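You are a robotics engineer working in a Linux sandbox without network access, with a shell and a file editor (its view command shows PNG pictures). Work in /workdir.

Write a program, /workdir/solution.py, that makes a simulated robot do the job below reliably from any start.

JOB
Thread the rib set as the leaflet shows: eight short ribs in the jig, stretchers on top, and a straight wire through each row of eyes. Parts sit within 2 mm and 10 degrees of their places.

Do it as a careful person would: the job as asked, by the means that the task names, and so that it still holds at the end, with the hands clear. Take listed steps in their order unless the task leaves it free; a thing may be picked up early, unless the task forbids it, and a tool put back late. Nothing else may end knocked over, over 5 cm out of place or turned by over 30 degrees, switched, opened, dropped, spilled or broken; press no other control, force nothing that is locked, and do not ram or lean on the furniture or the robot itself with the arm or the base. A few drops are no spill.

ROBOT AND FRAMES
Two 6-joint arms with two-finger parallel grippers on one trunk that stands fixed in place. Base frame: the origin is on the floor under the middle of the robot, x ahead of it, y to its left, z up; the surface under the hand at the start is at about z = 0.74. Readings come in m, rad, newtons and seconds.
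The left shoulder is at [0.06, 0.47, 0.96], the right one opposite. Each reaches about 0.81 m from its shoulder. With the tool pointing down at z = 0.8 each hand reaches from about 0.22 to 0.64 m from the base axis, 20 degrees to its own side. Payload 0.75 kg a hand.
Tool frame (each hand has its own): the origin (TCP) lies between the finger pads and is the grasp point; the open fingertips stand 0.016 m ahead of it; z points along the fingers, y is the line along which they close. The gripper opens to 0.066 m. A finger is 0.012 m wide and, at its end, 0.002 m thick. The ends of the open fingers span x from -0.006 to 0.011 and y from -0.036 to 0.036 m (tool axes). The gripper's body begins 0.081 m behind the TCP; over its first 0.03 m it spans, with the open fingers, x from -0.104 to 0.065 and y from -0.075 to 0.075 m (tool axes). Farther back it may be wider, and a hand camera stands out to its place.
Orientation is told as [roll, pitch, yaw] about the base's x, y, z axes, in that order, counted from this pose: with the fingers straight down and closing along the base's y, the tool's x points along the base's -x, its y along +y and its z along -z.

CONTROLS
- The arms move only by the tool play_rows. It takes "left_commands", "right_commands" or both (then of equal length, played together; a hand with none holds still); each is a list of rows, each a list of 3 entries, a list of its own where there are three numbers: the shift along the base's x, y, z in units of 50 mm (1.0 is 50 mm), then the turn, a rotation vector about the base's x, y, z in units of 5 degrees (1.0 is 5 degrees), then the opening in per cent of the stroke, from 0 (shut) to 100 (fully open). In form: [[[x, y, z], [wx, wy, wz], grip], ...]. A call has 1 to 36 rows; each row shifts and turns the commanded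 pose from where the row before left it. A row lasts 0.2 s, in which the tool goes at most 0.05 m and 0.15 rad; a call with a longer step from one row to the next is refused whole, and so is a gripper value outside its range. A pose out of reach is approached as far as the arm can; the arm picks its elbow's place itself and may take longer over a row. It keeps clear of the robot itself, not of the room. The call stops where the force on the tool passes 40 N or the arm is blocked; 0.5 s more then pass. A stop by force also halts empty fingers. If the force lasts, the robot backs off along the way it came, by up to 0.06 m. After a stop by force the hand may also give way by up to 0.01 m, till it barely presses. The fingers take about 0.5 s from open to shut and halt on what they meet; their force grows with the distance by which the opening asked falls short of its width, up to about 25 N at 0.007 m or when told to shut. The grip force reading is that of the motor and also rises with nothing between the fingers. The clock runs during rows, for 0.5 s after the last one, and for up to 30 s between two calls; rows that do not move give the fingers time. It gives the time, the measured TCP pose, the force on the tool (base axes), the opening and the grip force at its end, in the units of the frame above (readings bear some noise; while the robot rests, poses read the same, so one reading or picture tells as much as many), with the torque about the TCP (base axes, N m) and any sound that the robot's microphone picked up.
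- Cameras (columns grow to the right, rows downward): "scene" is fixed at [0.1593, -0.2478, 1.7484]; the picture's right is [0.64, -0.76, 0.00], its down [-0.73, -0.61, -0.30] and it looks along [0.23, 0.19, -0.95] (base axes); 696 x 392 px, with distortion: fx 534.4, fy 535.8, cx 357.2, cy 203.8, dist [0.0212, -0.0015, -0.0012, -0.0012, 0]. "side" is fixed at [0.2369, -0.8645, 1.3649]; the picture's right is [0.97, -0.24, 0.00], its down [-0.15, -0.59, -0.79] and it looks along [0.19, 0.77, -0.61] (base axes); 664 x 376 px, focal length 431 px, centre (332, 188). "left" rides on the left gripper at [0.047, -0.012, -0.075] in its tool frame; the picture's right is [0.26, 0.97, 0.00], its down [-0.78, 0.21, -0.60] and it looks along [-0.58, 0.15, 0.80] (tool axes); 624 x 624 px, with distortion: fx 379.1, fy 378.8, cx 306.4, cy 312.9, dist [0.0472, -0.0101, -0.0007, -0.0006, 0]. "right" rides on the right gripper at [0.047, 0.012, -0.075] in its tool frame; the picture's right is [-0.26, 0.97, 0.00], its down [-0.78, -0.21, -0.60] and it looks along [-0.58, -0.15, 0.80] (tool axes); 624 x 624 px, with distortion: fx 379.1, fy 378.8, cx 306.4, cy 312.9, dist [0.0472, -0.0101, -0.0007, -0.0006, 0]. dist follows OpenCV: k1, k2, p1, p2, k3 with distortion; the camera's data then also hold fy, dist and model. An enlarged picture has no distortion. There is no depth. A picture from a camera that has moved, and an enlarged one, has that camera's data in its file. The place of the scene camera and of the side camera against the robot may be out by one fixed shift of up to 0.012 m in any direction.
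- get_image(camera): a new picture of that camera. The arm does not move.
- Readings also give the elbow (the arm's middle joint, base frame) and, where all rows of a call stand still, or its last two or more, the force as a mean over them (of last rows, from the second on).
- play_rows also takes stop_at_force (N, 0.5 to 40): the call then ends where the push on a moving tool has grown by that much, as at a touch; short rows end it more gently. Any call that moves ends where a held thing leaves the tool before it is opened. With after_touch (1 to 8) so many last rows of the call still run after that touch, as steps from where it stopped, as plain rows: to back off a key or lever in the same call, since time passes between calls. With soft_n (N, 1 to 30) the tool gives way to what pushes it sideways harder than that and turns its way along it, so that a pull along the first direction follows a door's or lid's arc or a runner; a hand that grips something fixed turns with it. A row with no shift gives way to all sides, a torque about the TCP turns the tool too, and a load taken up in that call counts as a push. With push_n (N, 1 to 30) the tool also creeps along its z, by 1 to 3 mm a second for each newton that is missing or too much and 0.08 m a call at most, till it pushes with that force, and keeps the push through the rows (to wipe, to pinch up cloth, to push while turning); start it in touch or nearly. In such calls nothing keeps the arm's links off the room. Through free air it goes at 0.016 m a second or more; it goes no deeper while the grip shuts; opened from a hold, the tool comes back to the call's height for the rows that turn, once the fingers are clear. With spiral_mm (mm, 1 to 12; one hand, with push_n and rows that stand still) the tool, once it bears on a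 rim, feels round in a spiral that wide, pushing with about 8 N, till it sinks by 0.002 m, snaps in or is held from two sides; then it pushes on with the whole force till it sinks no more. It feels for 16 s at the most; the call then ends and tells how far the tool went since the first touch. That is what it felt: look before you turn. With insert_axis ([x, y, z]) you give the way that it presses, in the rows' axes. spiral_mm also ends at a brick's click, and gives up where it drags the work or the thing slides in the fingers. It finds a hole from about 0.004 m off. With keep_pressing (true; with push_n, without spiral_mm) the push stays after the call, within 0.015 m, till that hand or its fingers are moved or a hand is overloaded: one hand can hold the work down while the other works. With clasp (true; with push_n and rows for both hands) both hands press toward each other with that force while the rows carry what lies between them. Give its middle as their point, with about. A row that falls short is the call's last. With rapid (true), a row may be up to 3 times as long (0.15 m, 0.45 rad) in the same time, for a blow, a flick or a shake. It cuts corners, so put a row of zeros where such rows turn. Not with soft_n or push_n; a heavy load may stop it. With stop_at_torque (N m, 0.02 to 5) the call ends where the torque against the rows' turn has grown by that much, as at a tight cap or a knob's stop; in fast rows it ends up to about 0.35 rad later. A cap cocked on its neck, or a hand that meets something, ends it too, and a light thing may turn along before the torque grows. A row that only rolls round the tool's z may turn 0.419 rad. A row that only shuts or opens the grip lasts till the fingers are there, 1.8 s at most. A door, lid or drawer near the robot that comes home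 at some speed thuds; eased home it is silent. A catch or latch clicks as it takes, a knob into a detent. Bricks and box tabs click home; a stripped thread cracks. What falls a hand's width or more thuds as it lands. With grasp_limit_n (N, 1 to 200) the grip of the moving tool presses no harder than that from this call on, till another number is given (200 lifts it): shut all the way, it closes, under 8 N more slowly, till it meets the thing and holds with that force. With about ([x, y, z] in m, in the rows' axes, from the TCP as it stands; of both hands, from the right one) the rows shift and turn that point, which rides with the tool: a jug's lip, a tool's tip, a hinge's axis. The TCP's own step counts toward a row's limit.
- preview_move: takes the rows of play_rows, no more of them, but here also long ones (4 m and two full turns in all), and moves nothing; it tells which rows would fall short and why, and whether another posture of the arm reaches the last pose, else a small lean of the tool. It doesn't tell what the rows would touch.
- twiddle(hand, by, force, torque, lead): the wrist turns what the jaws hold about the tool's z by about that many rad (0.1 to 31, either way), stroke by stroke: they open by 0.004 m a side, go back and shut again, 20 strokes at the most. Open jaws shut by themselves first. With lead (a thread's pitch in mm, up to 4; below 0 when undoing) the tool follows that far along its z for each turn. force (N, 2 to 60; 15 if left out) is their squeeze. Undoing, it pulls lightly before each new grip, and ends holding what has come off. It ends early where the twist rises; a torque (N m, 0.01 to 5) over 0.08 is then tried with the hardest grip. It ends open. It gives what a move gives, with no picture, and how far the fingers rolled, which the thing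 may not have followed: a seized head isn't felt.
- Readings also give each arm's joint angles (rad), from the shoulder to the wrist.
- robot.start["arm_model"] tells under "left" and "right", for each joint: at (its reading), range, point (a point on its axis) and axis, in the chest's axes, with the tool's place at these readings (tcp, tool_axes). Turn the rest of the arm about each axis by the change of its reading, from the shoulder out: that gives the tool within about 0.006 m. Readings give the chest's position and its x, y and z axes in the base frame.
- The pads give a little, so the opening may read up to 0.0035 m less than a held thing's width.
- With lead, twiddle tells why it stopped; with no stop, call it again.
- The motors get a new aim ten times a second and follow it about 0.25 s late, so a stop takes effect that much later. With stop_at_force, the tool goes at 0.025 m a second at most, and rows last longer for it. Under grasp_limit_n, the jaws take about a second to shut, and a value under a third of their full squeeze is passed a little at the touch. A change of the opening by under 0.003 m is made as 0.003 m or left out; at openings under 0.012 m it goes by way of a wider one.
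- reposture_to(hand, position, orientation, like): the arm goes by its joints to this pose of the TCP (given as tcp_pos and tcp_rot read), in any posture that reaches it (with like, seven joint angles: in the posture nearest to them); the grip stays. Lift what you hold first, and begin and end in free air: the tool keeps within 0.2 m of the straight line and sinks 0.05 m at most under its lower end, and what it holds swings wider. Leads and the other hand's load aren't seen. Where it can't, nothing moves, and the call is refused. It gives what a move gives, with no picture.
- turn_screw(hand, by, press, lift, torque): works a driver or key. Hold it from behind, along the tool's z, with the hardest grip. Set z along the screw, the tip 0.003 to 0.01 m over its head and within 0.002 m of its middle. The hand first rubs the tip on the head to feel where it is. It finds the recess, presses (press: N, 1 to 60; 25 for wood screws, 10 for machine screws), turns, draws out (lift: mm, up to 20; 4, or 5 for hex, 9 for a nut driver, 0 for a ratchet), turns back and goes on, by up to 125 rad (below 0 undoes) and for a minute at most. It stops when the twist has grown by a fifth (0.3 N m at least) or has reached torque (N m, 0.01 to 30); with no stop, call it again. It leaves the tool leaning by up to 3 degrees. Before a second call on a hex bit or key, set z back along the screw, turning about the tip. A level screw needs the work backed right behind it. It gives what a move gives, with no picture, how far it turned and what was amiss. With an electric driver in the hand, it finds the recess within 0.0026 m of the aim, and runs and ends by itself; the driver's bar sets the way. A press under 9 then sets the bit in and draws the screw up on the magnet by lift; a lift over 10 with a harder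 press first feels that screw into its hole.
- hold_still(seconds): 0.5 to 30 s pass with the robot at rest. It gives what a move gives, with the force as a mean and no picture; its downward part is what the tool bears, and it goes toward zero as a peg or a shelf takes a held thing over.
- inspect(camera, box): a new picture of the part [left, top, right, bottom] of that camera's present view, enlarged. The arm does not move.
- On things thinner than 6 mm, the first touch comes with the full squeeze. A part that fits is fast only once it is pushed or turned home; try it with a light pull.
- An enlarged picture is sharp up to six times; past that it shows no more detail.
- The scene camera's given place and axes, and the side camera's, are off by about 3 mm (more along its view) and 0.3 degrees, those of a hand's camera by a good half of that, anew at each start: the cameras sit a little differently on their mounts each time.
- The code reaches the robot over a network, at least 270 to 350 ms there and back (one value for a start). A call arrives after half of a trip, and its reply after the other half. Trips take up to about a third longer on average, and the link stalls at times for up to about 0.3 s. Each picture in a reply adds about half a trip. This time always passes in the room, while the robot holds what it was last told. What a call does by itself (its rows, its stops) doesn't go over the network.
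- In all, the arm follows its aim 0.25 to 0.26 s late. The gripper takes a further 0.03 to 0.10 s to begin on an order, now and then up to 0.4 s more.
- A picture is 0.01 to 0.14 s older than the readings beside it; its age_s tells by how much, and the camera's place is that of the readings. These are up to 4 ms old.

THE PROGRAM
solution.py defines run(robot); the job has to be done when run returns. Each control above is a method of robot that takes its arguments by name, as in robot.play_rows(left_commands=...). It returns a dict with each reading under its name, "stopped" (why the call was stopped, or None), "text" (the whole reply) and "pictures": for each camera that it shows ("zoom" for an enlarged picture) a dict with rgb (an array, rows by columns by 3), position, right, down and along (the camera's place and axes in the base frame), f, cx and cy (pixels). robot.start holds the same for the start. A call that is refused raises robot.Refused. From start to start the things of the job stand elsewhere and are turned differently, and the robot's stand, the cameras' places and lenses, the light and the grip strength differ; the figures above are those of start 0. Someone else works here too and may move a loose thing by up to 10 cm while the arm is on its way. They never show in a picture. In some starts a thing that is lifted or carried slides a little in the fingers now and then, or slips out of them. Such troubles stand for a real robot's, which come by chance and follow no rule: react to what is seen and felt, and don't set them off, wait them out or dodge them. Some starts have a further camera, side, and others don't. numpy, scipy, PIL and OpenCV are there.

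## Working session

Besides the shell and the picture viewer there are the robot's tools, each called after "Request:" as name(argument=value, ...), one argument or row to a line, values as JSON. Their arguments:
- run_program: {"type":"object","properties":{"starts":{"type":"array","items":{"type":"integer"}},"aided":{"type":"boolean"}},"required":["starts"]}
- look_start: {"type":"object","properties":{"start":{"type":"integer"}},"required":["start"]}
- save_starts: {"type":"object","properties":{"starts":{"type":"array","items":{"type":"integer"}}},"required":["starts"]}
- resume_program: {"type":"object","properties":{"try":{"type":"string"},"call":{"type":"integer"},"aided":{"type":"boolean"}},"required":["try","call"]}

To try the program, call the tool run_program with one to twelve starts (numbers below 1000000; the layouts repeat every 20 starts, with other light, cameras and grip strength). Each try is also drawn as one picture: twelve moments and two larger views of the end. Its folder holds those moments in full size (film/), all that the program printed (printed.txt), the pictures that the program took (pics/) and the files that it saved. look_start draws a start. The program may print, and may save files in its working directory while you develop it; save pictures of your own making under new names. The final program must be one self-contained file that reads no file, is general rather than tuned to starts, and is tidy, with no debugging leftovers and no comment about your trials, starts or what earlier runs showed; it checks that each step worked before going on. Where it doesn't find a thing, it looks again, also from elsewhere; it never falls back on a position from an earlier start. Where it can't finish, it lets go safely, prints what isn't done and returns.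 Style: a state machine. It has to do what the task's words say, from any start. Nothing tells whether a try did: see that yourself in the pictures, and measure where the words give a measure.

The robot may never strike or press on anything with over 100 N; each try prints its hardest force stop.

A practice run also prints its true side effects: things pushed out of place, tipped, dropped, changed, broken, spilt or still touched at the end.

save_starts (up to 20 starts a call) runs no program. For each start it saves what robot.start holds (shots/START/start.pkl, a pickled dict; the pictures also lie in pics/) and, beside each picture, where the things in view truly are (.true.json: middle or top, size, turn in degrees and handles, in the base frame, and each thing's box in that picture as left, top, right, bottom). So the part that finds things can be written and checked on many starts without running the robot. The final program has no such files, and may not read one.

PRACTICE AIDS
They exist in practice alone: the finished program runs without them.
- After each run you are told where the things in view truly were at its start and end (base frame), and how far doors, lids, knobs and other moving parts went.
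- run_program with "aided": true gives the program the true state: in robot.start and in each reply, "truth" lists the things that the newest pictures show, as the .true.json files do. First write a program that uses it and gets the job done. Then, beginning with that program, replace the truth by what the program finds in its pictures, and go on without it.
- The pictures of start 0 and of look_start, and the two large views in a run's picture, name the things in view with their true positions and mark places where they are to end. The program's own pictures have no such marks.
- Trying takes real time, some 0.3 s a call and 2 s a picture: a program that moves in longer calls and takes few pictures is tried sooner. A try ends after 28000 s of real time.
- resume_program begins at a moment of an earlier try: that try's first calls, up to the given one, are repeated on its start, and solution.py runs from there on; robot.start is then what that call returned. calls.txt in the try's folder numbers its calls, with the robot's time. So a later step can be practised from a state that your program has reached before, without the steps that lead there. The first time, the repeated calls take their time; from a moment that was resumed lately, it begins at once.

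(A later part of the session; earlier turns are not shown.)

Request:
run_program(
  starts=[421821,498528,158817,327526,630741,641848,652952,663055,674163,685277],
)

```text
start 421821: the program ran to its end; ended at 930 s after 367 calls; force stops 0; side effects: none; picture: runs/049_start421821/film.png
truly, at the start (base frame, m): threading jig middle [0.41, -0.015, 0.756], turned -90.0 degrees; short black rib middle [0.407, 0.329, 0.764], turned -90.0 degrees; short black rib middle [0.407, 0.305, 0.764], turned -90.0 degrees; short black rib middle [0.413, 0.281, 0.764], turned 90.0 degrees; short black rib middle [0.407, 0.257, 0.764], turned -90.0 degrees; short black rib middle [0.407, 0.233, 0.764], turned -90.0 degrees; short black rib middle [0.413, 0.209, 0.764], turned 90.0 degrees; short black rib middle [0.407, 0.185, 0.764], turned -90.0 degrees; short black rib middle [0.407, 0.161, 0.764], turned -90.0 degrees; straight wire middle [0.433, -0.326, 0.759], turned -74.0 degrees; straight wire middle [0.398, -0.335, 0.759], turned -74.0 degrees; long rib holder middle [0.41, 0.245, 0.754], turned -90.0 degrees; wire holder middle [0.415, -0.33, 0.75], turned -74.0 degrees; red cloth middle [0.743, 0.395, 0.761], its own corners [[0.693, 0.501, 0.755], [0.747, 0.432, 0.741], [0.676, 0.246, 0.741], [0.781, 0.447, 0.741]], 27% lying open; rib set leaflet middle [0.739, -0.079, 0.873], turned -86.0 degrees
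truly, at the end (base frame, m): threading jig middle [0.41, -0.015, 0.756], turned -90.0 degrees; short black rib middle [0.406, 0.018, 0.765], turned -90.0 degrees; short black rib middle [0.406, 0.062, 0.765], turned -90.0 degrees; short black rib middle [0.407, -0.092, 0.765], turned -90.0 degrees; short black rib middle [0.407, -0.004, 0.765], turned -90.0 degrees; short black rib middle [0.407, -0.026, 0.765], turned -90.0 degrees; short black rib middle [0.407, 0.04, 0.765], turned -90.0 degrees; short black rib middle [0.407, -0.07, 0.765], turned -90.0 degrees; short black rib middle [0.407, -0.048, 0.765], turned -90.0 degrees; straight wire middle [0.545, -0.014, 0.762], turned -90.0 degrees; straight wire middle [0.295, -0.016, 0.767], turned -90.0 degrees; wire holder middle [0.414, -0.331, 0.75], turned -74.0 degrees; long rib holder middle [0.41, 0.245, 0.754], turned -90.0 degrees; red rosette middle [0.435, -0.825, 0.76], turned -90.0 degrees

start 498528: the program ran to its end; ended at 877 s after 327 calls; force stops 0; side effects: none; picture: runs/049_start498528/film.png
truly, at the start (base frame, m): threading jig middle [0.479, 0.038, 0.756], turned -102.0 degrees; short black rib middle [0.457, 0.379, 0.764], turned -90.0 degrees; short black rib middle [0.457, 0.355, 0.764], turned -90.0 degrees; short black rib middle [0.463, 0.331, 0.764], turned 90.0 degrees; short black rib middle [0.457, 0.307, 0.764], turned -90.0 degrees; short black rib middle [0.457, 0.283, 0.764], turned -90.0 degrees; short black rib middle [0.463, 0.259, 0.764], turned 90.0 degrees; short black rib middle [0.457, 0.235, 0.764], turned -90.0 degrees; short black rib middle [0.457, 0.211, 0.764], turned -90.0 degrees; straight wire middle [0.519, -0.264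, 0.759], turned -68.0 degrees; straight wire middle [0.486, -0.277, 0.759], turned -68.0 degrees; long rib holder middle [0.46, 0.295, 0.754], turned -90.0 degrees; wire holder middle [0.503, -0.27, 0.75], turned -68.0 degrees
truly, at the end (base frame, m): threading jig middle [0.479, 0.038, 0.756], turned -102.0 degrees; short black rib middle [0.482, 0.071, 0.765], turned -102.0 degrees; short black rib middle [0.478, 0.049, 0.765], turned -102.0 degrees; short black rib middle [0.486, 0.093, 0.765], turned -101.0 degrees; short black rib middle [0.474, 0.028, 0.765], turned -101.0 degrees; short black rib middle [0.46, -0.037, 0.765], turned -102.0 degrees; short black rib middle [0.491, 0.114, 0.765], turned -102.0 degrees; short black rib middle [0.469, 0.007, 0.765], turned -102.0 degrees; short black rib middle [0.465, -0.015, 0.765], turned -102.0 degrees; straight wire middle [0.612, 0.012, 0.762], turned -101.0 degrees; straight wire middle [0.366, 0.062, 0.767], turned -101.0 degrees; long rib holder middle [0.46, 0.297, 0.754], turned -90.0 degrees; wire holder middle [0.502, -0.271, 0.75], turned -68.0 degrees; red rosette middle [0.485, -0.775, 0.76], turned -90.0 degrees

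start 158817: the program ran to its end; ended at 975 s after 372 calls; force stops 0; side effects: none; picture: runs/049_start158817/film.png
truly, at the start (base frame, m): threading jig middle [0.41, -0.115, 0.756], turned -90.0 degrees; short black rib middle [0.407, 0.229, 0.764], turned -90.0 degrees; short black rib middle [0.407, 0.205, 0.764], turned -90.0 degrees; short black rib middle [0.413, 0.181, 0.764], turned 90.0 degrees; short black rib middle [0.407, 0.157, 0.764], turned -90.0 degrees; short black rib middle [0.407, 0.133, 0.764], turned -90.0 degrees; short black rib middle [0.413, 0.109, 0.764], turned 90.0 degrees; short black rib middle [0.407, 0.085, 0.764], turned -90.0 degrees; short black rib middle [0.407, 0.061, 0.764], turned -90.0 degrees; straight wire middle [0.427, -0.398, 0.759], turned -90.0 degrees; straight wire middle [0.391, -0.398, 0.759], turned -90.0 degrees; long rib holder middle [0.41, 0.145, 0.754], turned -90.0 degrees; red cloth middle [0.743, 0.295, 0.761], its own corners [[0.693, 0.401, 0.755], [0.747, 0.332, 0.741], [0.676, 0.146, 0.741], [0.781, 0.347, 0.741]], 27% lying open; rib set leaflet middle [0.753, -0.093, 0.873], turned -86.0 degrees
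truly, at the end (base frame, m): threading jig middle [0.41, -0.115, 0.756], turned -90.0 degrees; short black rib middle [0.407, -0.148, 0.765], turned -90.0 degrees; short black rib middle [0.407, -0.17, 0.765], turned -90.0 degrees; short black rib middle [0.407, -0.104, 0.765], turned -90.0 degrees; short black rib middle [0.407, -0.082, 0.765], turned -90.0 degrees; short black rib middle [0.406, -0.038, 0.765], turned -90.0 degrees; short black rib middle [0.407, -0.192, 0.765], turned -90.0 degrees; short black rib middle [0.407, -0.06, 0.765], turned -90.0 degrees; short black rib middle [0.407, -0.126, 0.765], turned -90.0 degrees; straight wire middle [0.545, -0.116, 0.762], turned -90.0 degrees; straight wire middle [0.295, -0.114, 0.767], turned -90.0 degrees; wire holder middle [0.408, -0.398, 0.75], turned -90.0 degrees; long rib holder middle [0.41, 0.145, 0.754], turned -90.0 degrees

start 327526: the program ran to its end; ended at 988 s after 380 calls; force stops 0; side effects: none; picture: runs/049_start327526/film.png
truly, at the start (base frame, m): threading jig middle [0.46, -0.115, 0.756], turned -90.0 degrees; short black rib middle [0.457, 0.229, 0.764], turned -90.0 degrees; short black rib middle [0.457, 0.205, 0.764], turned -90.0 degrees; short black rib middle [0.463, 0.181, 0.764], turned 90.0 degrees; short black rib middle [0.457, 0.157, 0.764], turned -90.0 degrees; short black rib middle [0.457, 0.133, 0.764], turned -90.0 degrees; short black rib middle [0.463, 0.109, 0.764], turned 90.0 degrees; short black rib middle [0.457, 0.085, 0.764], turned -90.0 degrees; short black rib middle [0.457, 0.061, 0.764], turned -90.0 degrees; straight wire middle [0.457, -0.378, 0.759], turned -92.0 degrees; straight wire middle [0.421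, -0.376, 0.759], turned -92.0 degrees; long rib holder middle [0.46, 0.145, 0.754], turned -90.0 degrees; wire holder middle [0.439, -0.377, 0.75], turned -92.0 degrees
truly, at the end (base frame, m): threading jig middle [0.46, -0.115, 0.756], turned -90.0 degrees; short black rib middle [0.457, -0.082, 0.765], turned -90.0 degrees; short black rib middle [0.457, -0.104, 0.765], turned -90.0 degrees; short black rib middle [0.457, -0.148, 0.765], turned -90.0 degrees; short black rib middle [0.457, -0.126, 0.765], turned -90.0 degrees; short black rib middle [0.457, -0.06, 0.765], turned -90.0 degrees; short black rib middle [0.457, -0.17, 0.765], turned -90.0 degrees; short black rib middle [0.457, -0.038, 0.765], turned -90.0 degrees; short black rib middle [0.457, -0.192, 0.765], turned -90.0 degrees; straight wire middle [0.345, -0.114, 0.767], turned 90.0 degrees; straight wire middle [0.595, -0.115, 0.762], turned 90.0 degrees; wire holder middle [0.437, -0.377, 0.75], turned -92.0 degrees; long rib holder middle [0.459, 0.145, 0.754], turned -90.0 degrees

start 630741: the program ran to its end; ended at 875 s after 335 calls; force stops 0; side effects: none; picture: runs/049_start630741/film.png
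truly, at the start (base frame, m): threading jig middle [0.41, -0.015, 0.756], turned -90.0 degrees; short black rib middle [0.406, 0.329, 0.764], turned -90.0 degrees; short black rib middle [0.406, 0.305, 0.764], turned -90.0 degrees; short black rib middle [0.413, 0.281, 0.764], turned 90.0 degrees; short black rib middle [0.406, 0.257, 0.764], turned -90.0 degrees; short black rib middle [0.407, 0.233, 0.764], turned -90.0 degrees; short black rib middle [0.413, 0.209, 0.764], turned 90.0 degrees; short black rib middle [0.407, 0.185, 0.764], turned -90.0 degrees; short black rib middle [0.407, 0.161, 0.764], turned -90.0 degrees; straight wire middle [0.433, -0.325, 0.759], turned -74.0 degrees; straight wire middle [0.398, -0.335, 0.759], turned -74.0 degrees; long rib holder middle [0.41, 0.245, 0.754], turned -90.0 degrees; wire holder middle [0.415, -0.33, 0.75], turned -74.0 degrees; rib set leaflet middle [0.739, -0.079, 0.873], turned -86.0 degrees
truly, at the end (base frame, m): threading jig middle [0.41, -0.015, 0.756], turned -90.0 degrees; short black rib middle [0.407, 0.018, 0.765], turned -90.0 degrees; short black rib middle [0.406, 0.062, 0.765], turned -90.0 degrees; short black rib middle [0.407, -0.092, 0.765], turned -90.0 degrees; short black rib middle [0.407, -0.004, 0.765], turned -90.0 degrees; short black rib middle [0.407, -0.026, 0.765], turned -90.0 degrees; short black rib middle [0.406, 0.04, 0.765], turned -90.0 degrees; short black rib middle [0.407, -0.07, 0.765], turned -90.0 degrees; short black rib middle [0.407, -0.048, 0.765], turned -90.0 degrees; straight wire middle [0.545, -0.014, 0.762], turned -90.0 degrees; straight wire middle [0.295, -0.014, 0.767], turned -90.0 degrees; wire holder middle [0.411, -0.331, 0.75],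 turned -74.0 degrees; long rib holder middle [0.41, 0.247, 0.754], turned -90.0 degrees
Setback: the jig is not where it was.

start 641848: the program ran to its end; ended at 814 s after 319 calls; force stops 0; side effects: none; picture: runs/049_start641848/film.png
truly, at the start (base frame, m): threading jig middle [0.479, 0.038, 0.756], turned -102.0 degrees; short black rib middle [0.457, 0.379, 0.764], turned -90.0 degrees; short black rib middle [0.457, 0.355, 0.764], turned -90.0 degrees; short black rib middle [0.463, 0.331, 0.764], turned 90.0 degrees; short black rib middle [0.457, 0.307, 0.764], turned -90.0 degrees; short black rib middle [0.457, 0.283, 0.764], turned -90.0 degrees; short black rib middle [0.463, 0.259, 0.764], turned 90.0 degrees; short black rib middle [0.457, 0.235, 0.764], turned -90.0 degrees; short black rib middle [0.457, 0.211, 0.764], turned -90.0 degrees; straight wire middle [0.519, -0.264, 0.759], turned -68.0 degrees; straight wire middle [0.486, -0.277, 0.759], turned -68.0 degrees; long rib holder middle [0.46, 0.295, 0.754], turned -90.0 degrees; wire holder middle [0.503, -0.27, 0.75], turned -68.0 degrees
truly, at the end (base frame, m): threading jig middle [0.479, 0.038, 0.756], turned -102.0 degrees; short black rib middle [0.482, 0.071, 0.765], turned -102.0 degrees; short black rib middle [0.478, 0.05, 0.765], turned -102.0 degrees; short black rib middle [0.486, 0.093, 0.765], turned -102.0 degrees; short black rib middle [0.474, 0.028, 0.765], turned -102.0 degrees; short black rib middle [0.46, -0.037, 0.765], turned -102.0 degrees; short black rib middle [0.491, 0.114, 0.765], turned -102.0 degrees; short black rib middle [0.469, 0.007, 0.765], turned -102.0 degrees; short black rib middle [0.465, -0.015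, 0.765], turned -102.0 degrees; straight wire middle [0.611, 0.01, 0.762], turned -102.0 degrees; straight wire middle [0.366, 0.061, 0.767], turned -102.0 degrees; long rib holder middle [0.46, 0.298, 0.754], turned -91.0 degrees; wire holder middle [0.502, -0.27, 0.75], turned -68.0 degrees; red rosette middle [0.485, -0.775, 0.76], turned -90.0 degrees

start 652952: the program ran to its end; ended at 925 s after 358 calls; force stops 0; side effects: none; picture: runs/049_start652952/film.png
truly, at the start (base frame, m): threading jig middle [0.41, -0.115, 0.756], turned -90.0 degrees; short black rib middle [0.411, 0.232, 0.764], turned -88.0 degrees; short black rib middle [0.411, 0.208, 0.764], turned -88.0 degrees; short black rib middle [0.419, 0.184, 0.764], turned 92.0 degrees; short black rib middle [0.413, 0.16, 0.764], turned -88.0 degrees; short black rib middle [0.414, 0.136, 0.764], turned -88.0 degrees; short black rib middle [0.421, 0.112, 0.764], turned 92.0 degrees; short black rib middle [0.415, 0.088, 0.764], turned -88.0 degrees; short black rib middle [0.416, 0.064, 0.764], turned -88.0 degrees; straight wire middle [0.455, -0.405, 0.759], turned -126.0 degrees; straight wire middle [0.426, -0.384, 0.759], turned -126.0 degrees; long rib holder middle [0.417, 0.148, 0.754], turned -88.0 degrees; wire holder middle [0.441, -0.394, 0.75], turned -126.0 degrees
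truly, at the end (base frame, m): threading jig middle [0.41, -0.115, 0.756], turned -90.0 degrees; short black rib middle [0.407, -0.148, 0.765], turned -90.0 degrees; short black rib middle [0.407, -0.17, 0.765], turned -90.0 degrees; short black rib middle [0.407, -0.104, 0.765], turned -90.0 degrees; short black rib middle [0.407, -0.038, 0.765], turned -90.0 degrees; short black rib middle [0.406, -0.082, 0.765], turned -90.0 degrees; short black rib middle [0.407, -0.192, 0.765], turned -90.0 degrees; short black rib middle [0.407, -0.06, 0.765], turned -90.0 degrees; short black rib middle [0.407, -0.126, 0.765], turned -90.0 degrees; straight wire middle [0.295, -0.116, 0.767], turned 90.0 degrees; straight wire middle [0.545, -0.116, 0.762], turned 90.0 degrees; wire holder middle [0.441, -0.394, 0.75], turned -126.0 degrees; long rib holder middle [0.416, 0.147, 0.754], turned -88.0 degrees

start 663055: the program ran to its end; ended at 910 s after 346 calls; force stops 0; side effects: none; picture: runs/049_start663055/film.png
truly, at the start (base frame, m): threading jig middle [0.46, -0.015, 0.756], turned -90.0 degrees; short black rib middle [0.457, 0.329, 0.764], turned -90.0 degrees; short black rib middle [0.457, 0.305, 0.764], turned -90.0 degrees; short black rib middle [0.463, 0.281, 0.764], turned 90.0 degrees; short black rib middle [0.457, 0.257, 0.764], turned -90.0 degrees; short black rib middle [0.457, 0.233, 0.764], turned -90.0 degrees; short black rib middle [0.463, 0.209, 0.764], turned 90.0 degrees; short black rib middle [0.457, 0.185, 0.764], turned -90.0 degrees; short black rib middle [0.457, 0.161, 0.764], turned -90.0 degrees; straight wire middle [0.486, -0.29, 0.759], turned -92.0 degrees; straight wire middle [0.45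, -0.288, 0.759], turned -92.0 degrees; long rib holder middle [0.46, 0.245, 0.754], turned -90.0 degrees; wire holder middle [0.468, -0.289, 0.75], turned -92.0 degrees
truly, at the end (base frame, m): threading jig middle [0.46, -0.015, 0.756], turned -90.0 degrees; short black rib middle [0.457, -0.07, 0.765], turned -90.0 degrees; short black rib middle [0.457, 0.018, 0.765], turned -90.0 degrees; short black rib middle [0.457, 0.062, 0.765], turned -90.0 degrees; short black rib middle [0.457, 0.04, 0.765], turned -90.0 degrees; short black rib middle [0.457, -0.004, 0.765], turned -90.0 degrees; short black rib middle [0.457, -0.092, 0.765], turned -90.0 degrees; short black rib middle [0.457, -0.026, 0.765], turned -90.0 degrees; short black rib middle [0.457, -0.048, 0.765], turned -90.0 degrees; straight wire middle [0.345, -0.015, 0.767], turned 90.0 degrees; straight wire middle [0.595, -0.015, 0.762], turned 90.0 degrees; wire holder middle [0.468, -0.289, 0.75], turned -92.0 degrees; long rib holder middle [0.46, 0.247, 0.754], turned -90.0 degrees

start 674163: the program ran to its end; ended at 816 s after 313 calls; force stops 0; side effects: none; picture: runs/049_start674163/film.png
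truly, at the start (base frame, m): threading jig middle [0.41, 0.035, 0.756], turned -90.0 degrees; short black rib middle [0.406, 0.379, 0.764], turned -90.0 degrees; short black rib middle [0.406, 0.355, 0.764], turned -90.0 degrees; short black rib middle [0.413, 0.331, 0.764], turned 90.0 degrees; short black rib middle [0.406, 0.307, 0.764], turned -90.0 degrees; short black rib middle [0.406, 0.283, 0.764], turned -90.0 degrees; short black rib middle [0.413, 0.259, 0.764], turned 90.0 degrees; short black rib middle [0.407, 0.235, 0.764], turned -90.0 degrees; short black rib middle [0.407, 0.211, 0.764], turned -90.0 degrees; straight wire middle [0.423, -0.251, 0.759], turned -113.0 degrees; straight wire middle [0.39, -0.237, 0.759], turned -113.0 degrees; long rib holder middle [0.41, 0.295, 0.754], turned -90.0 degrees; wire holder middle [0.407, -0.244, 0.75], turned -113.0 degrees
truly, at the end (base frame, m): threading jig middle [0.41, 0.035, 0.756], turned -90.0 degrees; short black rib middle [0.406, 0.069, 0.765], turned -90.0 degrees; short black rib middle [0.407, 0.09, 0.765], turned -90.0 degrees; short black rib middle [0.406, 0.024, 0.765], turned -90.0 degrees; short black rib middle [0.406, 0.112, 0.765], turned -90.0 degrees; short black rib middle [0.407, 0.002, 0.765], turned -90.0 degrees; short black rib middle [0.407, 0.046, 0.765], turned -90.0 degrees; short black rib middle [0.407, -0.02, 0.765], turned -90.0 degrees; short black rib middle [0.407, -0.042, 0.765], turned -90.0 degrees; straight wire middle [0.295, 0.035, 0.767], turned 90.0 degrees; straight wire middle [0.545, 0.036, 0.762], turned 90.0 degrees; long rib holder middle [0.41, 0.298, 0.754], turned -91.0 degrees; wire holder middle [0.406, -0.244, 0.75], turned -114.0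 degrees; peg board middle [0.5, -0.805, 0.759], turned -90.0 degrees

start 685277: the program ran to its end; ended at 1026 s after 393 calls; force stops 0; side effects: none; picture: runs/049_start685277/film.png
truly, at the start (base frame, m): threading jig middle [0.41, -0.115, 0.756], turned -90.0 degrees; short black rib middle [0.407, 0.229, 0.764], turned -90.0 degrees; short black rib middle [0.407, 0.205, 0.764], turned -90.0 degrees; short black rib middle [0.413, 0.181, 0.764], turned 90.0 degrees; short black rib middle [0.407, 0.157, 0.764], turned -90.0 degrees; short black rib middle [0.407, 0.133, 0.764], turned -90.0 degrees; short black rib middle [0.413, 0.109, 0.764], turned 90.0 degrees; short black rib middle [0.407, 0.085, 0.764], turned -90.0 degrees; short black rib middle [0.407, 0.061, 0.764], turned -90.0 degrees; straight wire middle [0.427, -0.397, 0.759], turned -90.0 degrees; straight wire middle [0.391, -0.397, 0.759], turned -90.0 degrees; long rib holder middle [0.41, 0.145, 0.754], turned -90.0 degrees; wire holder middle [0.409, -0.397, 0.75], turned -90.0 degrees
truly, at the end (base frame, m): threading jig middle [0.41, -0.115, 0.756], turned -90.0 degrees; short black rib middle [0.407, -0.17, 0.765], turned -90.0 degrees; short black rib middle [0.407, -0.082, 0.765], turned -90.0 degrees; short black rib middle [0.407, -0.104, 0.765], turned -90.0 degrees; short black rib middle [0.407, -0.126, 0.765], turned -90.0 degrees; short black rib middle [0.407, -0.038, 0.765], turned -90.0 degrees; short black rib middle [0.407, -0.192, 0.765], turned -90.0 degrees; short black rib middle [0.407, -0.06, 0.765], turned -90.0 degrees; short black rib middle [0.407, -0.148, 0.765], turned -90.0 degrees; straight wire middle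 [0.545, -0.115, 0.762], turned -90.0 degrees; straight wire middle [0.295, -0.115, 0.767], turned -90.0 degrees; wire holder middle [0.406, -0.398, 0.75], turned -91.0 degrees; long rib holder middle [0.41, 0.144, 0.754], turned -90.0 degrees
Setback: the rib is not seated.
```

```bash
cd /workdir; cmp solution.py tmp/final_v5.py && echo same; wc -l solution.py; ls
```

```text
same
1642 solution.py
__pycache__
an1.py
an2.py
an3.py
an4.py
an5.py
an6.py
ba0.py
ba1.py
build.sh
devlib.py
dv.py
e1.py
e2.py
err1.py
fing.py
fing2.py
fing3.py
fing4.py
fing5.py
fing6.py
hold1.py
hold2.py
hold3.py
jig2.py
kin0.py
kin1.py
models.py
mont.py
pics
plot.py
replay.py
runlib.py
runs
shapefit.py
shots
show.py
sim.py
solution.py
src
start0
t1.py
t10.py
t11.py
t12.py
t2.py
t3.py
t4.py
t5.py
t6.py
t7.py
t8.py
t9.py
tmp
vis0.py
vis1.py
vis2.py
wh1.py
```

Request:
run_program(
  starts=[700040,711142,722244,744346,755447,766549,777650,788751,799853,810954],
)

```text
start 700040: the program ran to its end; ended at 959 s after 376 calls; force stops 0; side effects: none; picture: runs/050_start700040/film.png
truly, at the start (base frame, m): threading jig middle [0.41, -0.115, 0.756], turned -90.0 degrees; short black rib middle [0.407, 0.229, 0.764], turned -90.0 degrees; short black rib middle [0.407, 0.205, 0.764], turned -90.0 degrees; short black rib middle [0.413, 0.181, 0.764], turned 90.0 degrees; short black rib middle [0.407, 0.157, 0.764], turned -90.0 degrees; short black rib middle [0.407, 0.133, 0.764], turned -90.0 degrees; short black rib middle [0.413, 0.109, 0.764], turned 90.0 degrees; short black rib middle [0.407, 0.085, 0.764], turned -90.0 degrees; short black rib middle [0.407, 0.061, 0.764], turned -90.0 degrees; straight wire middle [0.401, -0.405, 0.759],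 turned -110.0 degrees; straight wire middle [0.367, -0.392, 0.759], turned -110.0 degrees; long rib holder middle [0.41, 0.145, 0.754], turned -90.0 degrees; wire holder middle [0.384, -0.399, 0.75], turned -110.0 degrees; rib set leaflet middle [0.742, -0.116, 0.873], turned -81.0 degrees
truly, at the end (base frame, m): threading jig middle [0.41, -0.115, 0.756], turned -90.0 degrees; short black rib middle [0.407, -0.148, 0.765], turned -90.0 degrees; short black rib middle [0.407, -0.17, 0.765], turned -90.0 degrees; short black rib middle [0.407, -0.082, 0.765], turned -90.0 degrees; short black rib middle [0.407, -0.038, 0.765], turned -90.0 degrees; short black rib middle [0.407, -0.126, 0.765], turned -90.0 degrees; short black rib middle [0.407, -0.192, 0.765], turned -90.0 degrees; short black rib middle [0.407, -0.06, 0.765], turned -90.0 degrees; short black rib middle [0.407, -0.104, 0.765], turned -90.0 degrees; straight wire middle [0.295, -0.115, 0.767], turned 90.0 degrees; straight wire middle [0.545, -0.115, 0.762], turned 90.0 degrees; wire holder middle [0.384, -0.399, 0.75], turned -110.0 degrees; long rib holder middle [0.41, 0.144, 0.754], turned -90.0 degrees

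start 711142: the program ran to its end; ended at 889 s after 345 calls; force stops 0; side effects: none; picture: runs/050_start711142/film.png
truly, at the start (base frame, m): threading jig middle [0.51, 0.035, 0.756], turned -90.0 degrees; short black rib middle [0.507, 0.379, 0.764], turned -90.0 degrees; short black rib middle [0.507, 0.355, 0.764], turned -90.0 degrees; short black rib middle [0.513, 0.331, 0.764], turned 90.0 degrees; short black rib middle [0.507, 0.307, 0.764], turned -90.0 degrees; short black rib middle [0.507, 0.283, 0.764], turned -90.0 degrees; short black rib middle [0.513, 0.259, 0.764], turned 90.0 degrees; short black rib middle [0.507, 0.235, 0.764], turned -90.0 degrees; short black rib middle [0.507, 0.211, 0.764], turned -90.0 degrees; straight wire middle [0.566, -0.255, 0.759], turned -72.0 degrees; straight wire middle [0.532, -0.267, 0.759], turned -72.0 degrees; long rib holder middle [0.51, 0.295, 0.754], turned -90.0 degrees; wire holder middle [0.549, -0.261, 0.75], turned -72.0 degrees
truly, at the end (base frame, m): threading jig middle [0.51, 0.035, 0.756], turned -90.0 degrees; short black rib middle [0.507, 0.09, 0.765], turned -90.0 degrees; short black rib middle [0.506, 0.068, 0.765], turned -90.0 degrees; short black rib middle [0.507, 0.112, 0.765], turned -90.0 degrees; short black rib middle [0.506, 0.046, 0.765], turned -90.0 degrees; short black rib middle [0.507, -0.02, 0.765], turned -90.0 degrees; short black rib middle [0.506, -0.042, 0.765], turned -90.0 degrees; short black rib middle [0.507, 0.024, 0.765], turned -90.0 degrees; short black rib middle [0.507, 0.002, 0.765], turned -90.0 degrees; straight wire middle [0.645, 0.035, 0.762], turned -90.0 degrees; straight wire middle [0.395, 0.035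, 0.767], turned -90.0 degrees; long rib holder middle [0.51, 0.296, 0.754], turned -90.0 degrees; wire holder middle [0.549, -0.261, 0.75], turned -72.0 degrees; red rosette middle [0.535, -0.775, 0.76], turned -90.0 degrees

start 722244: the program ran to its end; ended at 952 s after 358 calls; force stops 0; side effects: none; picture: runs/050_start722244/film.png
truly, at the start (base frame, m): threading jig middle [0.41, -0.065, 0.756], turned -90.0 degrees; short black rib middle [0.407, 0.279, 0.764], turned -90.0 degrees; short black rib middle [0.407, 0.255, 0.764], turned -90.0 degrees; short black rib middle [0.413, 0.231, 0.764], turned 90.0 degrees; short black rib middle [0.407, 0.207, 0.764], turned -90.0 degrees; short black rib middle [0.407, 0.183, 0.764], turned -90.0 degrees; short black rib middle [0.413, 0.159, 0.764], turned 90.0 degrees; short black rib middle [0.407, 0.135, 0.764], turned -90.0 degrees; short black rib middle [0.407, 0.111, 0.764], turned -90.0 degrees; straight wire middle [0.425, -0.336, 0.759], turned -96.0 degrees; straight wire middle [0.389, -0.332, 0.759], turned -96.0 degrees; long rib holder middle [0.41, 0.195, 0.754], turned -90.0 degrees; wire holder middle [0.407, -0.334, 0.75], turned -96.0 degrees; rib set leaflet middle [0.717, -0.17, 0.873], turned -91.0 degrees
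truly, at the end (base frame, m): threading jig middle [0.41, -0.065, 0.756], turned -90.0 degrees; short black rib middle [0.407, -0.098, 0.765], turned -90.0 degrees; short black rib middle [0.407, -0.142, 0.765], turned -90.0 degrees; short black rib middle [0.407, -0.12, 0.765], turned -90.0 degrees; short black rib middle [0.407, 0.012, 0.765], turned -90.0 degrees; short black rib middle [0.406, -0.01, 0.765], turned -90.0 degrees; short black rib middle [0.406, -0.032, 0.765], turned -90.0 degrees; short black rib middle [0.407, -0.076, 0.765], turned -90.0 degrees; short black rib middle [0.407, -0.054, 0.765], turned -90.0 degrees; straight wire middle [0.295, -0.065, 0.767], turned 90.0 degrees; straight wire middle [0.545, -0.065, 0.762], turned 90.0 degrees; wire holder middle [0.407, -0.334, 0.75], turned -96.0 degrees; long rib holder middle [0.41, 0.196, 0.754], turned -90.0 degrees

start 744346: the program ran to its end; ended at 986 s after 375 calls; force stops 0; side effects: none; picture: runs/050_start744346/film.png
truly, at the start (base frame, m): threading jig middle [0.46, -0.115, 0.756], turned -90.0 degrees; short black rib middle [0.457, 0.229, 0.764], turned -90.0 degrees; short black rib middle [0.457, 0.205, 0.764], turned -90.0 degrees; short black rib middle [0.463, 0.181, 0.764], turned 90.0 degrees; short black rib middle [0.457, 0.157, 0.764], turned -90.0 degrees; short black rib middle [0.457, 0.133, 0.764], turned -90.0 degrees; short black rib middle [0.463, 0.109, 0.764], turned 90.0 degrees; short black rib middle [0.457, 0.085, 0.764], turned -90.0 degrees; short black rib middle [0.457, 0.061, 0.764], turned -90.0 degrees; straight wire middle [0.457, -0.378, 0.759], turned -92.0 degrees; straight wire middle [0.421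, -0.376, 0.759], turned -92.0 degrees; long rib holder middle [0.46, 0.145, 0.754], turned -90.0 degrees; wire holder middle [0.439, -0.377, 0.75], turned -92.0 degrees
truly, at the end (base frame, m): threading jig middle [0.46, -0.115, 0.756], turned -90.0 degrees; short black rib middle [0.456, -0.082, 0.765], turned -90.0 degrees; short black rib middle [0.457, -0.104, 0.765], turned -90.0 degrees; short black rib middle [0.457, -0.148, 0.765], turned -90.0 degrees; short black rib middle [0.457, -0.126, 0.765], turned -90.0 degrees; short black rib middle [0.457, -0.06, 0.765], turned -90.0 degrees; short black rib middle [0.457, -0.17, 0.765], turned -90.0 degrees; short black rib middle [0.457, -0.038, 0.765], turned -90.0 degrees; short black rib middle [0.457, -0.192, 0.765], turned -90.0 degrees; straight wire middle [0.595, -0.115, 0.762], turned -90.0 degrees; straight wire middle [0.345, -0.115, 0.767], turned -90.0 degrees; wire holder middle [0.438, -0.377, 0.75], turned -92.0 degrees; long rib holder middle [0.46, 0.145, 0.754], turned -90.0 degrees

start 755447: the program ran to its end; ended at 888 s after 339 calls; force stops 0; side effects: none; picture: runs/050_start755447/film.png
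truly, at the start (base frame, m): threading jig middle [0.46, 0.035, 0.756], turned -90.0 degrees; short black rib middle [0.457, 0.379, 0.764], turned -90.0 degrees; short black rib middle [0.457, 0.355, 0.764], turned -90.0 degrees; short black rib middle [0.463, 0.331, 0.764], turned 90.0 degrees; short black rib middle [0.457, 0.307, 0.764], turned -90.0 degrees; short black rib middle [0.457, 0.283, 0.764], turned -90.0 degrees; short black rib middle [0.463, 0.259, 0.764], turned 90.0 degrees; short black rib middle [0.457, 0.235, 0.764], turned -90.0 degrees; short black rib middle [0.457, 0.211, 0.764], turned -90.0 degrees; straight wire middle [0.483, -0.257, 0.759], turned -87.0 degrees; straight wire middle [0.447, -0.259, 0.759], turned -87.0 degrees; long rib holder middle [0.46, 0.295, 0.754], turned -90.0 degrees; wire holder middle [0.465, -0.258, 0.75], turned -87.0 degrees
truly, at the end (base frame, m): threading jig middle [0.46, 0.035, 0.756], turned -90.0 degrees; short black rib middle [0.457, -0.042, 0.765], turned -90.0 degrees; short black rib middle [0.456, 0.09, 0.765], turned -90.0 degrees; short black rib middle [0.457, 0.046, 0.765], turned -90.0 degrees; short black rib middle [0.457, 0.112, 0.765], turned -90.0 degrees; short black rib middle [0.457, 0.024, 0.765], turned -90.0 degrees; short black rib middle [0.457, 0.068, 0.765], turned -90.0 degrees; short black rib middle [0.457, 0.002, 0.765], turned -90.0 degrees; short black rib middle [0.457, -0.02, 0.765], turned -90.0 degrees; straight wire middle [0.595, 0.036, 0.762], turned -90.0 degrees; straight wire middle [0.345, 0.034, 0.767], turned -90.0 degrees; long rib holder middle [0.46, 0.296, 0.754], turned -90.0 degrees; wire holder middle [0.463, -0.258, 0.75], turned -87.0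 degrees; red rosette middle [0.485, -0.775, 0.76], turned -90.0 degrees

start 766549: the program ran to its end; ended at 914 s after 341 calls; force stops 0; side effects: none; picture: runs/050_start766549/film.png
truly, at the start (base frame, m): threading jig middle [0.41, -0.015, 0.756], turned -90.0 degrees; short black rib middle [0.407, 0.329, 0.764], turned -90.0 degrees; short black rib middle [0.407, 0.305, 0.764], turned -90.0 degrees; short black rib middle [0.413, 0.281, 0.764], turned 90.0 degrees; short black rib middle [0.407, 0.257, 0.764], turned -90.0 degrees; short black rib middle [0.407, 0.233, 0.764], turned -90.0 degrees; short black rib middle [0.413, 0.209, 0.764], turned 90.0 degrees; short black rib middle [0.407, 0.185, 0.764], turned -90.0 degrees; short black rib middle [0.407, 0.161, 0.764], turned -90.0 degrees; straight wire middle [0.449, -0.325, 0.759], turned -91.0 degrees; straight wire middle [0.413, -0.324, 0.759], turned -91.0 degrees; long rib holder middle [0.41, 0.245, 0.754], turned -90.0 degrees; wire holder middle [0.431, -0.325, 0.75], turned -91.0 degrees
truly, at the end (base frame, m): threading jig middle [0.41, -0.015, 0.756], turned -90.0 degrees; short black rib middle [0.407, 0.018, 0.765], turned -90.0 degrees; short black rib middle [0.407, 0.062, 0.765], turned -90.0 degrees; short black rib middle [0.407, -0.092, 0.765], turned -90.0 degrees; short black rib middle [0.407, -0.026, 0.765], turned -90.0 degrees; short black rib middle [0.406, -0.004, 0.765], turned -90.0 degrees; short black rib middle [0.407, 0.04, 0.765], turned -90.0 degrees; short black rib middle [0.407, -0.07, 0.765], turned -90.0 degrees; short black rib middle [0.407, -0.048, 0.765], turned -90.0 degrees; straight wire middle [0.545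, -0.015, 0.762], turned -90.0 degrees; straight wire middle [0.295, -0.015, 0.767], turned -90.0 degrees; wire holder middle [0.431, -0.325, 0.75], turned -91.0 degrees; long rib holder middle [0.41, 0.246, 0.754], turned -90.0 degrees; red rosette middle [0.435, -0.825, 0.76], turned -90.0 degrees
Setback: the jig is not where it was.
Setback: the jig is not where it was.

start 777650: the program ran to its end; ended at 916 s after 359 calls; force stops 0; side effects: none; picture: runs/050_start777650/film.png
truly, at the start (base frame, m): threading jig middle [0.46, -0.015, 0.756], turned -90.0 degrees; short black rib middle [0.456, 0.329, 0.764], turned -90.0 degrees; short black rib middle [0.456, 0.305, 0.764], turned -90.0 degrees; short black rib middle [0.463, 0.281, 0.764], turned 90.0 degrees; short black rib middle [0.456, 0.257, 0.764], turned -90.0 degrees; short black rib middle [0.457, 0.233, 0.764], turned -90.0 degrees; short black rib middle [0.463, 0.209, 0.764], turned 90.0 degrees; short black rib middle [0.457, 0.185, 0.764], turned -90.0 degrees; short black rib middle [0.457, 0.161, 0.764], turned -90.0 degrees; straight wire middle [0.487, -0.334, 0.759], turned -111.0 degrees; straight wire middle [0.453, -0.321, 0.759], turned -111.0 degrees; long rib holder middle [0.46, 0.245, 0.754], turned -90.0 degrees; wire holder middle [0.47, -0.328, 0.75], turned -111.0 degrees
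truly, at the end (base frame, m): threading jig middle [0.46, -0.015, 0.756], turned -90.0 degrees; short black rib middle [0.456, -0.07, 0.765], turned -90.0 degrees; short black rib middle [0.457, 0.019, 0.765], turned -90.0 degrees; short black rib middle [0.457, 0.062, 0.765], turned -90.0 degrees; short black rib middle [0.457, 0.04, 0.765], turned -90.0 degrees; short black rib middle [0.457, -0.004, 0.765], turned -90.0 degrees; short black rib middle [0.456, -0.092, 0.765], turned -90.0 degrees; short black rib middle [0.457, -0.026, 0.765], turned -90.0 degrees; short black rib middle [0.456, -0.048, 0.765], turned -90.0 degrees; straight wire middle [0.345, -0.014, 0.767], turned 90.0 degrees; straight wire middle [0.595, -0.015, 0.762], turned 90.0 degrees; wire holder middle [0.471, -0.328, 0.75], turned -111.0 degrees; long rib holder middle [0.46, 0.244, 0.754], turned -90.0 degrees

start 788751: the program ran to its end; ended at 979 s after 380 calls; force stops 0; side effects: none; picture: runs/050_start788751/film.png
truly, at the start (base frame, m): threading jig middle [0.46, -0.065, 0.756], turned -90.0 degrees; short black rib middle [0.457, 0.279, 0.764], turned -90.0 degrees; short black rib middle [0.457, 0.255, 0.764], turned -90.0 degrees; short black rib middle [0.463, 0.231, 0.764], turned 90.0 degrees; short black rib middle [0.457, 0.207, 0.764], turned -90.0 degrees; short black rib middle [0.457, 0.183, 0.764], turned -90.0 degrees; short black rib middle [0.463, 0.159, 0.764], turned 90.0 degrees; short black rib middle [0.457, 0.135, 0.764], turned -90.0 degrees; short black rib middle [0.457, 0.111, 0.764], turned -90.0 degrees; straight wire middle [0.481, -0.362, 0.759], turned -112.0 degrees; straight wire middle [0.448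, -0.349, 0.759], turned -112.0 degrees; long rib holder middle [0.46, 0.195, 0.754], turned -90.0 degrees
truly, at the end (base frame, m): threading jig middle [0.46, -0.065, 0.756], turned -90.0 degrees; short black rib middle [0.456, 0.012, 0.765], turned -90.0 degrees; short black rib middle [0.457, -0.076, 0.765], turned -90.0 degrees; short black rib middle [0.457, -0.098, 0.765], turned -90.0 degrees; short black rib middle [0.457, -0.01, 0.765], turned -90.0 degrees; short black rib middle [0.457, -0.12, 0.765], turned -90.0 degrees; short black rib middle [0.457, -0.142, 0.765], turned -90.0 degrees; short black rib middle [0.457, -0.054, 0.765], turned -90.0 degrees; short black rib middle [0.457, -0.032, 0.765], turned -90.0 degrees; straight wire middle [0.345, -0.065, 0.767], turned 90.0 degrees; straight wire middle [0.595, -0.064, 0.762], turned 90.0 degrees; wire holder middle [0.463, -0.356, 0.75], turned -112.0 degrees; long rib holder middle [0.46, 0.197, 0.754], turned -90.0 degrees

start 799853: the program ran to its end; ended at 883 s after 334 calls; force stops 0; side effects: none; picture: runs/050_start799853/film.png
truly, at the start (base frame, m): threading jig middle [0.41, -0.015, 0.756], turned -90.0 degrees; short black rib middle [0.408, 0.325, 0.764], turned -86.0 degrees; short black rib middle [0.409, 0.301, 0.764], turned -86.0 degrees; short black rib middle [0.417, 0.277, 0.764], turned 94.0 degrees; short black rib middle [0.412, 0.253, 0.764], turned -86.0 degrees; short black rib middle [0.414, 0.229, 0.764], turned -86.0 degrees; short black rib middle [0.422, 0.205, 0.764], turned 94.0 degrees; short black rib middle [0.417, 0.181, 0.764], turned -86.0 degrees; short black rib middle [0.418, 0.157, 0.764], turned -86.0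 degrees; straight wire middle [0.426, -0.289, 0.759], turned -80.0 degrees; straight wire middle [0.391, -0.295, 0.759], turned -80.0 degrees; long rib holder middle [0.416, 0.241, 0.754], turned -86.0 degrees; wire holder middle [0.409, -0.292, 0.75], turned -80.0 degrees; rib set leaflet middle [0.731, -0.082, 0.873], turned -96.0 degrees
truly, at the end (base frame, m): threading jig middle [0.41, -0.015, 0.756], turned -90.0 degrees; short black rib middle [0.406, 0.04, 0.765], turned -90.0 degrees; short black rib middle [0.407, 0.018, 0.765], turned -90.0 degrees; short black rib middle [0.407, -0.092, 0.765], turned -90.0 degrees; short black rib middle [0.407, -0.004, 0.765], turned -90.0 degrees; short black rib middle [0.407, -0.026, 0.765], turned -90.0 degrees; short black rib middle [0.406, 0.062, 0.765], turned -90.0 degrees; short black rib middle [0.407, -0.07, 0.765], turned -90.0 degrees; short black rib middle [0.407, -0.048, 0.765], turned -90.0 degrees; straight wire middle [0.545, -0.015, 0.762], turned -90.0 degrees; straight wire middle [0.295, -0.015, 0.767], turned -90.0 degrees; wire holder middle [0.409, -0.292, 0.75], turned -80.0 degrees; long rib holder middle [0.416, 0.242, 0.754], turned -87.0 degrees; red rosette middle [0.435, -0.825, 0.76], turned -90.0 degrees

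start 810954: the program ran to its end; ended at 958 s after 376 calls; force stops 0; side effects: none; picture: runs/050_start810954/film.png
truly, at the start (base frame, m): threading jig middle [0.41, -0.115, 0.756], turned -90.0 degrees; short black rib middle [0.407, 0.229, 0.764], turned -90.0 degrees; short black rib middle [0.407, 0.205, 0.764], turned -90.0 degrees; short black rib middle [0.413, 0.181, 0.764], turned 90.0 degrees; short black rib middle [0.407, 0.157, 0.764], turned -90.0 degrees; short black rib middle [0.407, 0.133, 0.764], turned -90.0 degrees; short black rib middle [0.413, 0.109, 0.764], turned 90.0 degrees; short black rib middle [0.407, 0.085, 0.764], turned -90.0 degrees; short black rib middle [0.407, 0.061, 0.764], turned -90.0 degrees; straight wire middle [0.471, -0.403, 0.759], turned -80.0 degrees; straight wire middle [0.435, -0.409, 0.759], turned -80.0 degrees; wire holder middle [0.453, -0.406, 0.75], turned -80.0 degrees; long rib holder middle [0.41, 0.145, 0.754], turned -90.0 degrees; rib set leaflet middle [0.721, -0.167, 0.873], turned -91.0 degrees
truly, at the end (base frame, m): threading jig middle [0.41, -0.115, 0.756], turned -90.0 degrees; short black rib middle [0.407, -0.148, 0.765], turned -90.0 degrees; short black rib middle [0.407, -0.17, 0.765], turned -90.0 degrees; short black rib middle [0.407, -0.104, 0.765], turned -90.0 degrees; short black rib middle [0.407, -0.038, 0.765], turned -90.0 degrees; short black rib middle [0.407, -0.126, 0.765], turned -90.0 degrees; short black rib middle [0.407, -0.192, 0.765], turned -90.0 degrees; short black rib middle [0.407, -0.06, 0.765], turned -90.0 degrees; short black rib middle [0.407, -0.082, 0.765], turned -90.0 degrees; straight wire middle [0.545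, -0.116, 0.762], turned -90.0 degrees; straight wire middle [0.295, -0.114, 0.767], turned -90.0 degrees; wire holder middle [0.453, -0.406, 0.75], turned -81.0 degrees; long rib holder middle [0.41, 0.143, 0.754], turned -90.0 degrees
```

```bash
cd /workdir; cat tmp/ends.py; python3 tmp/ends.py 050; ls tmp/ends*.png; for d in runs/050_*; do echo $d; cat $d/printed.txt; done
```

```text
import sys,glob,cv2,numpy as np
run=sys.argv[1]; ds=sorted(glob.glob(f'runs/{run}_start*'))
ims=[]
for d in ds:
    p=sorted(glob.glob(d+'/pics/*.png'),key=lambda s:int(s.split('/')[-1].split('_')[0]))[-1]
    im=cv2.imread(p); im=np.clip(255*(im/255.)**.8,0,255).astype(np.uint8)
    cv2.putText(im,d.split('_')[-1],(8,26),0,.8,(0,255,255),2); ims.append(im)
while len(ims)%6: ims.append(np.zeros_like(ims[0]))
for k in range(0,len(ims),6):
    cv2.imwrite(f'tmp/ends{k//6}.png',np.vstack([np.hstack(ims[k:k+3]),np.hstack(ims[k+3:k+6])]))
tmp/ends0.png
tmp/ends1.png
runs/050_start700040
runs/050_start711142
runs/050_start722244
runs/050_start744346
runs/050_start755447
runs/050_start766549
Setback: the jig is not where it was.
Setback: the jig is not where it was.
runs/050_start777650
runs/050_start788751
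runs/050_start799853
runs/050_start810954
```

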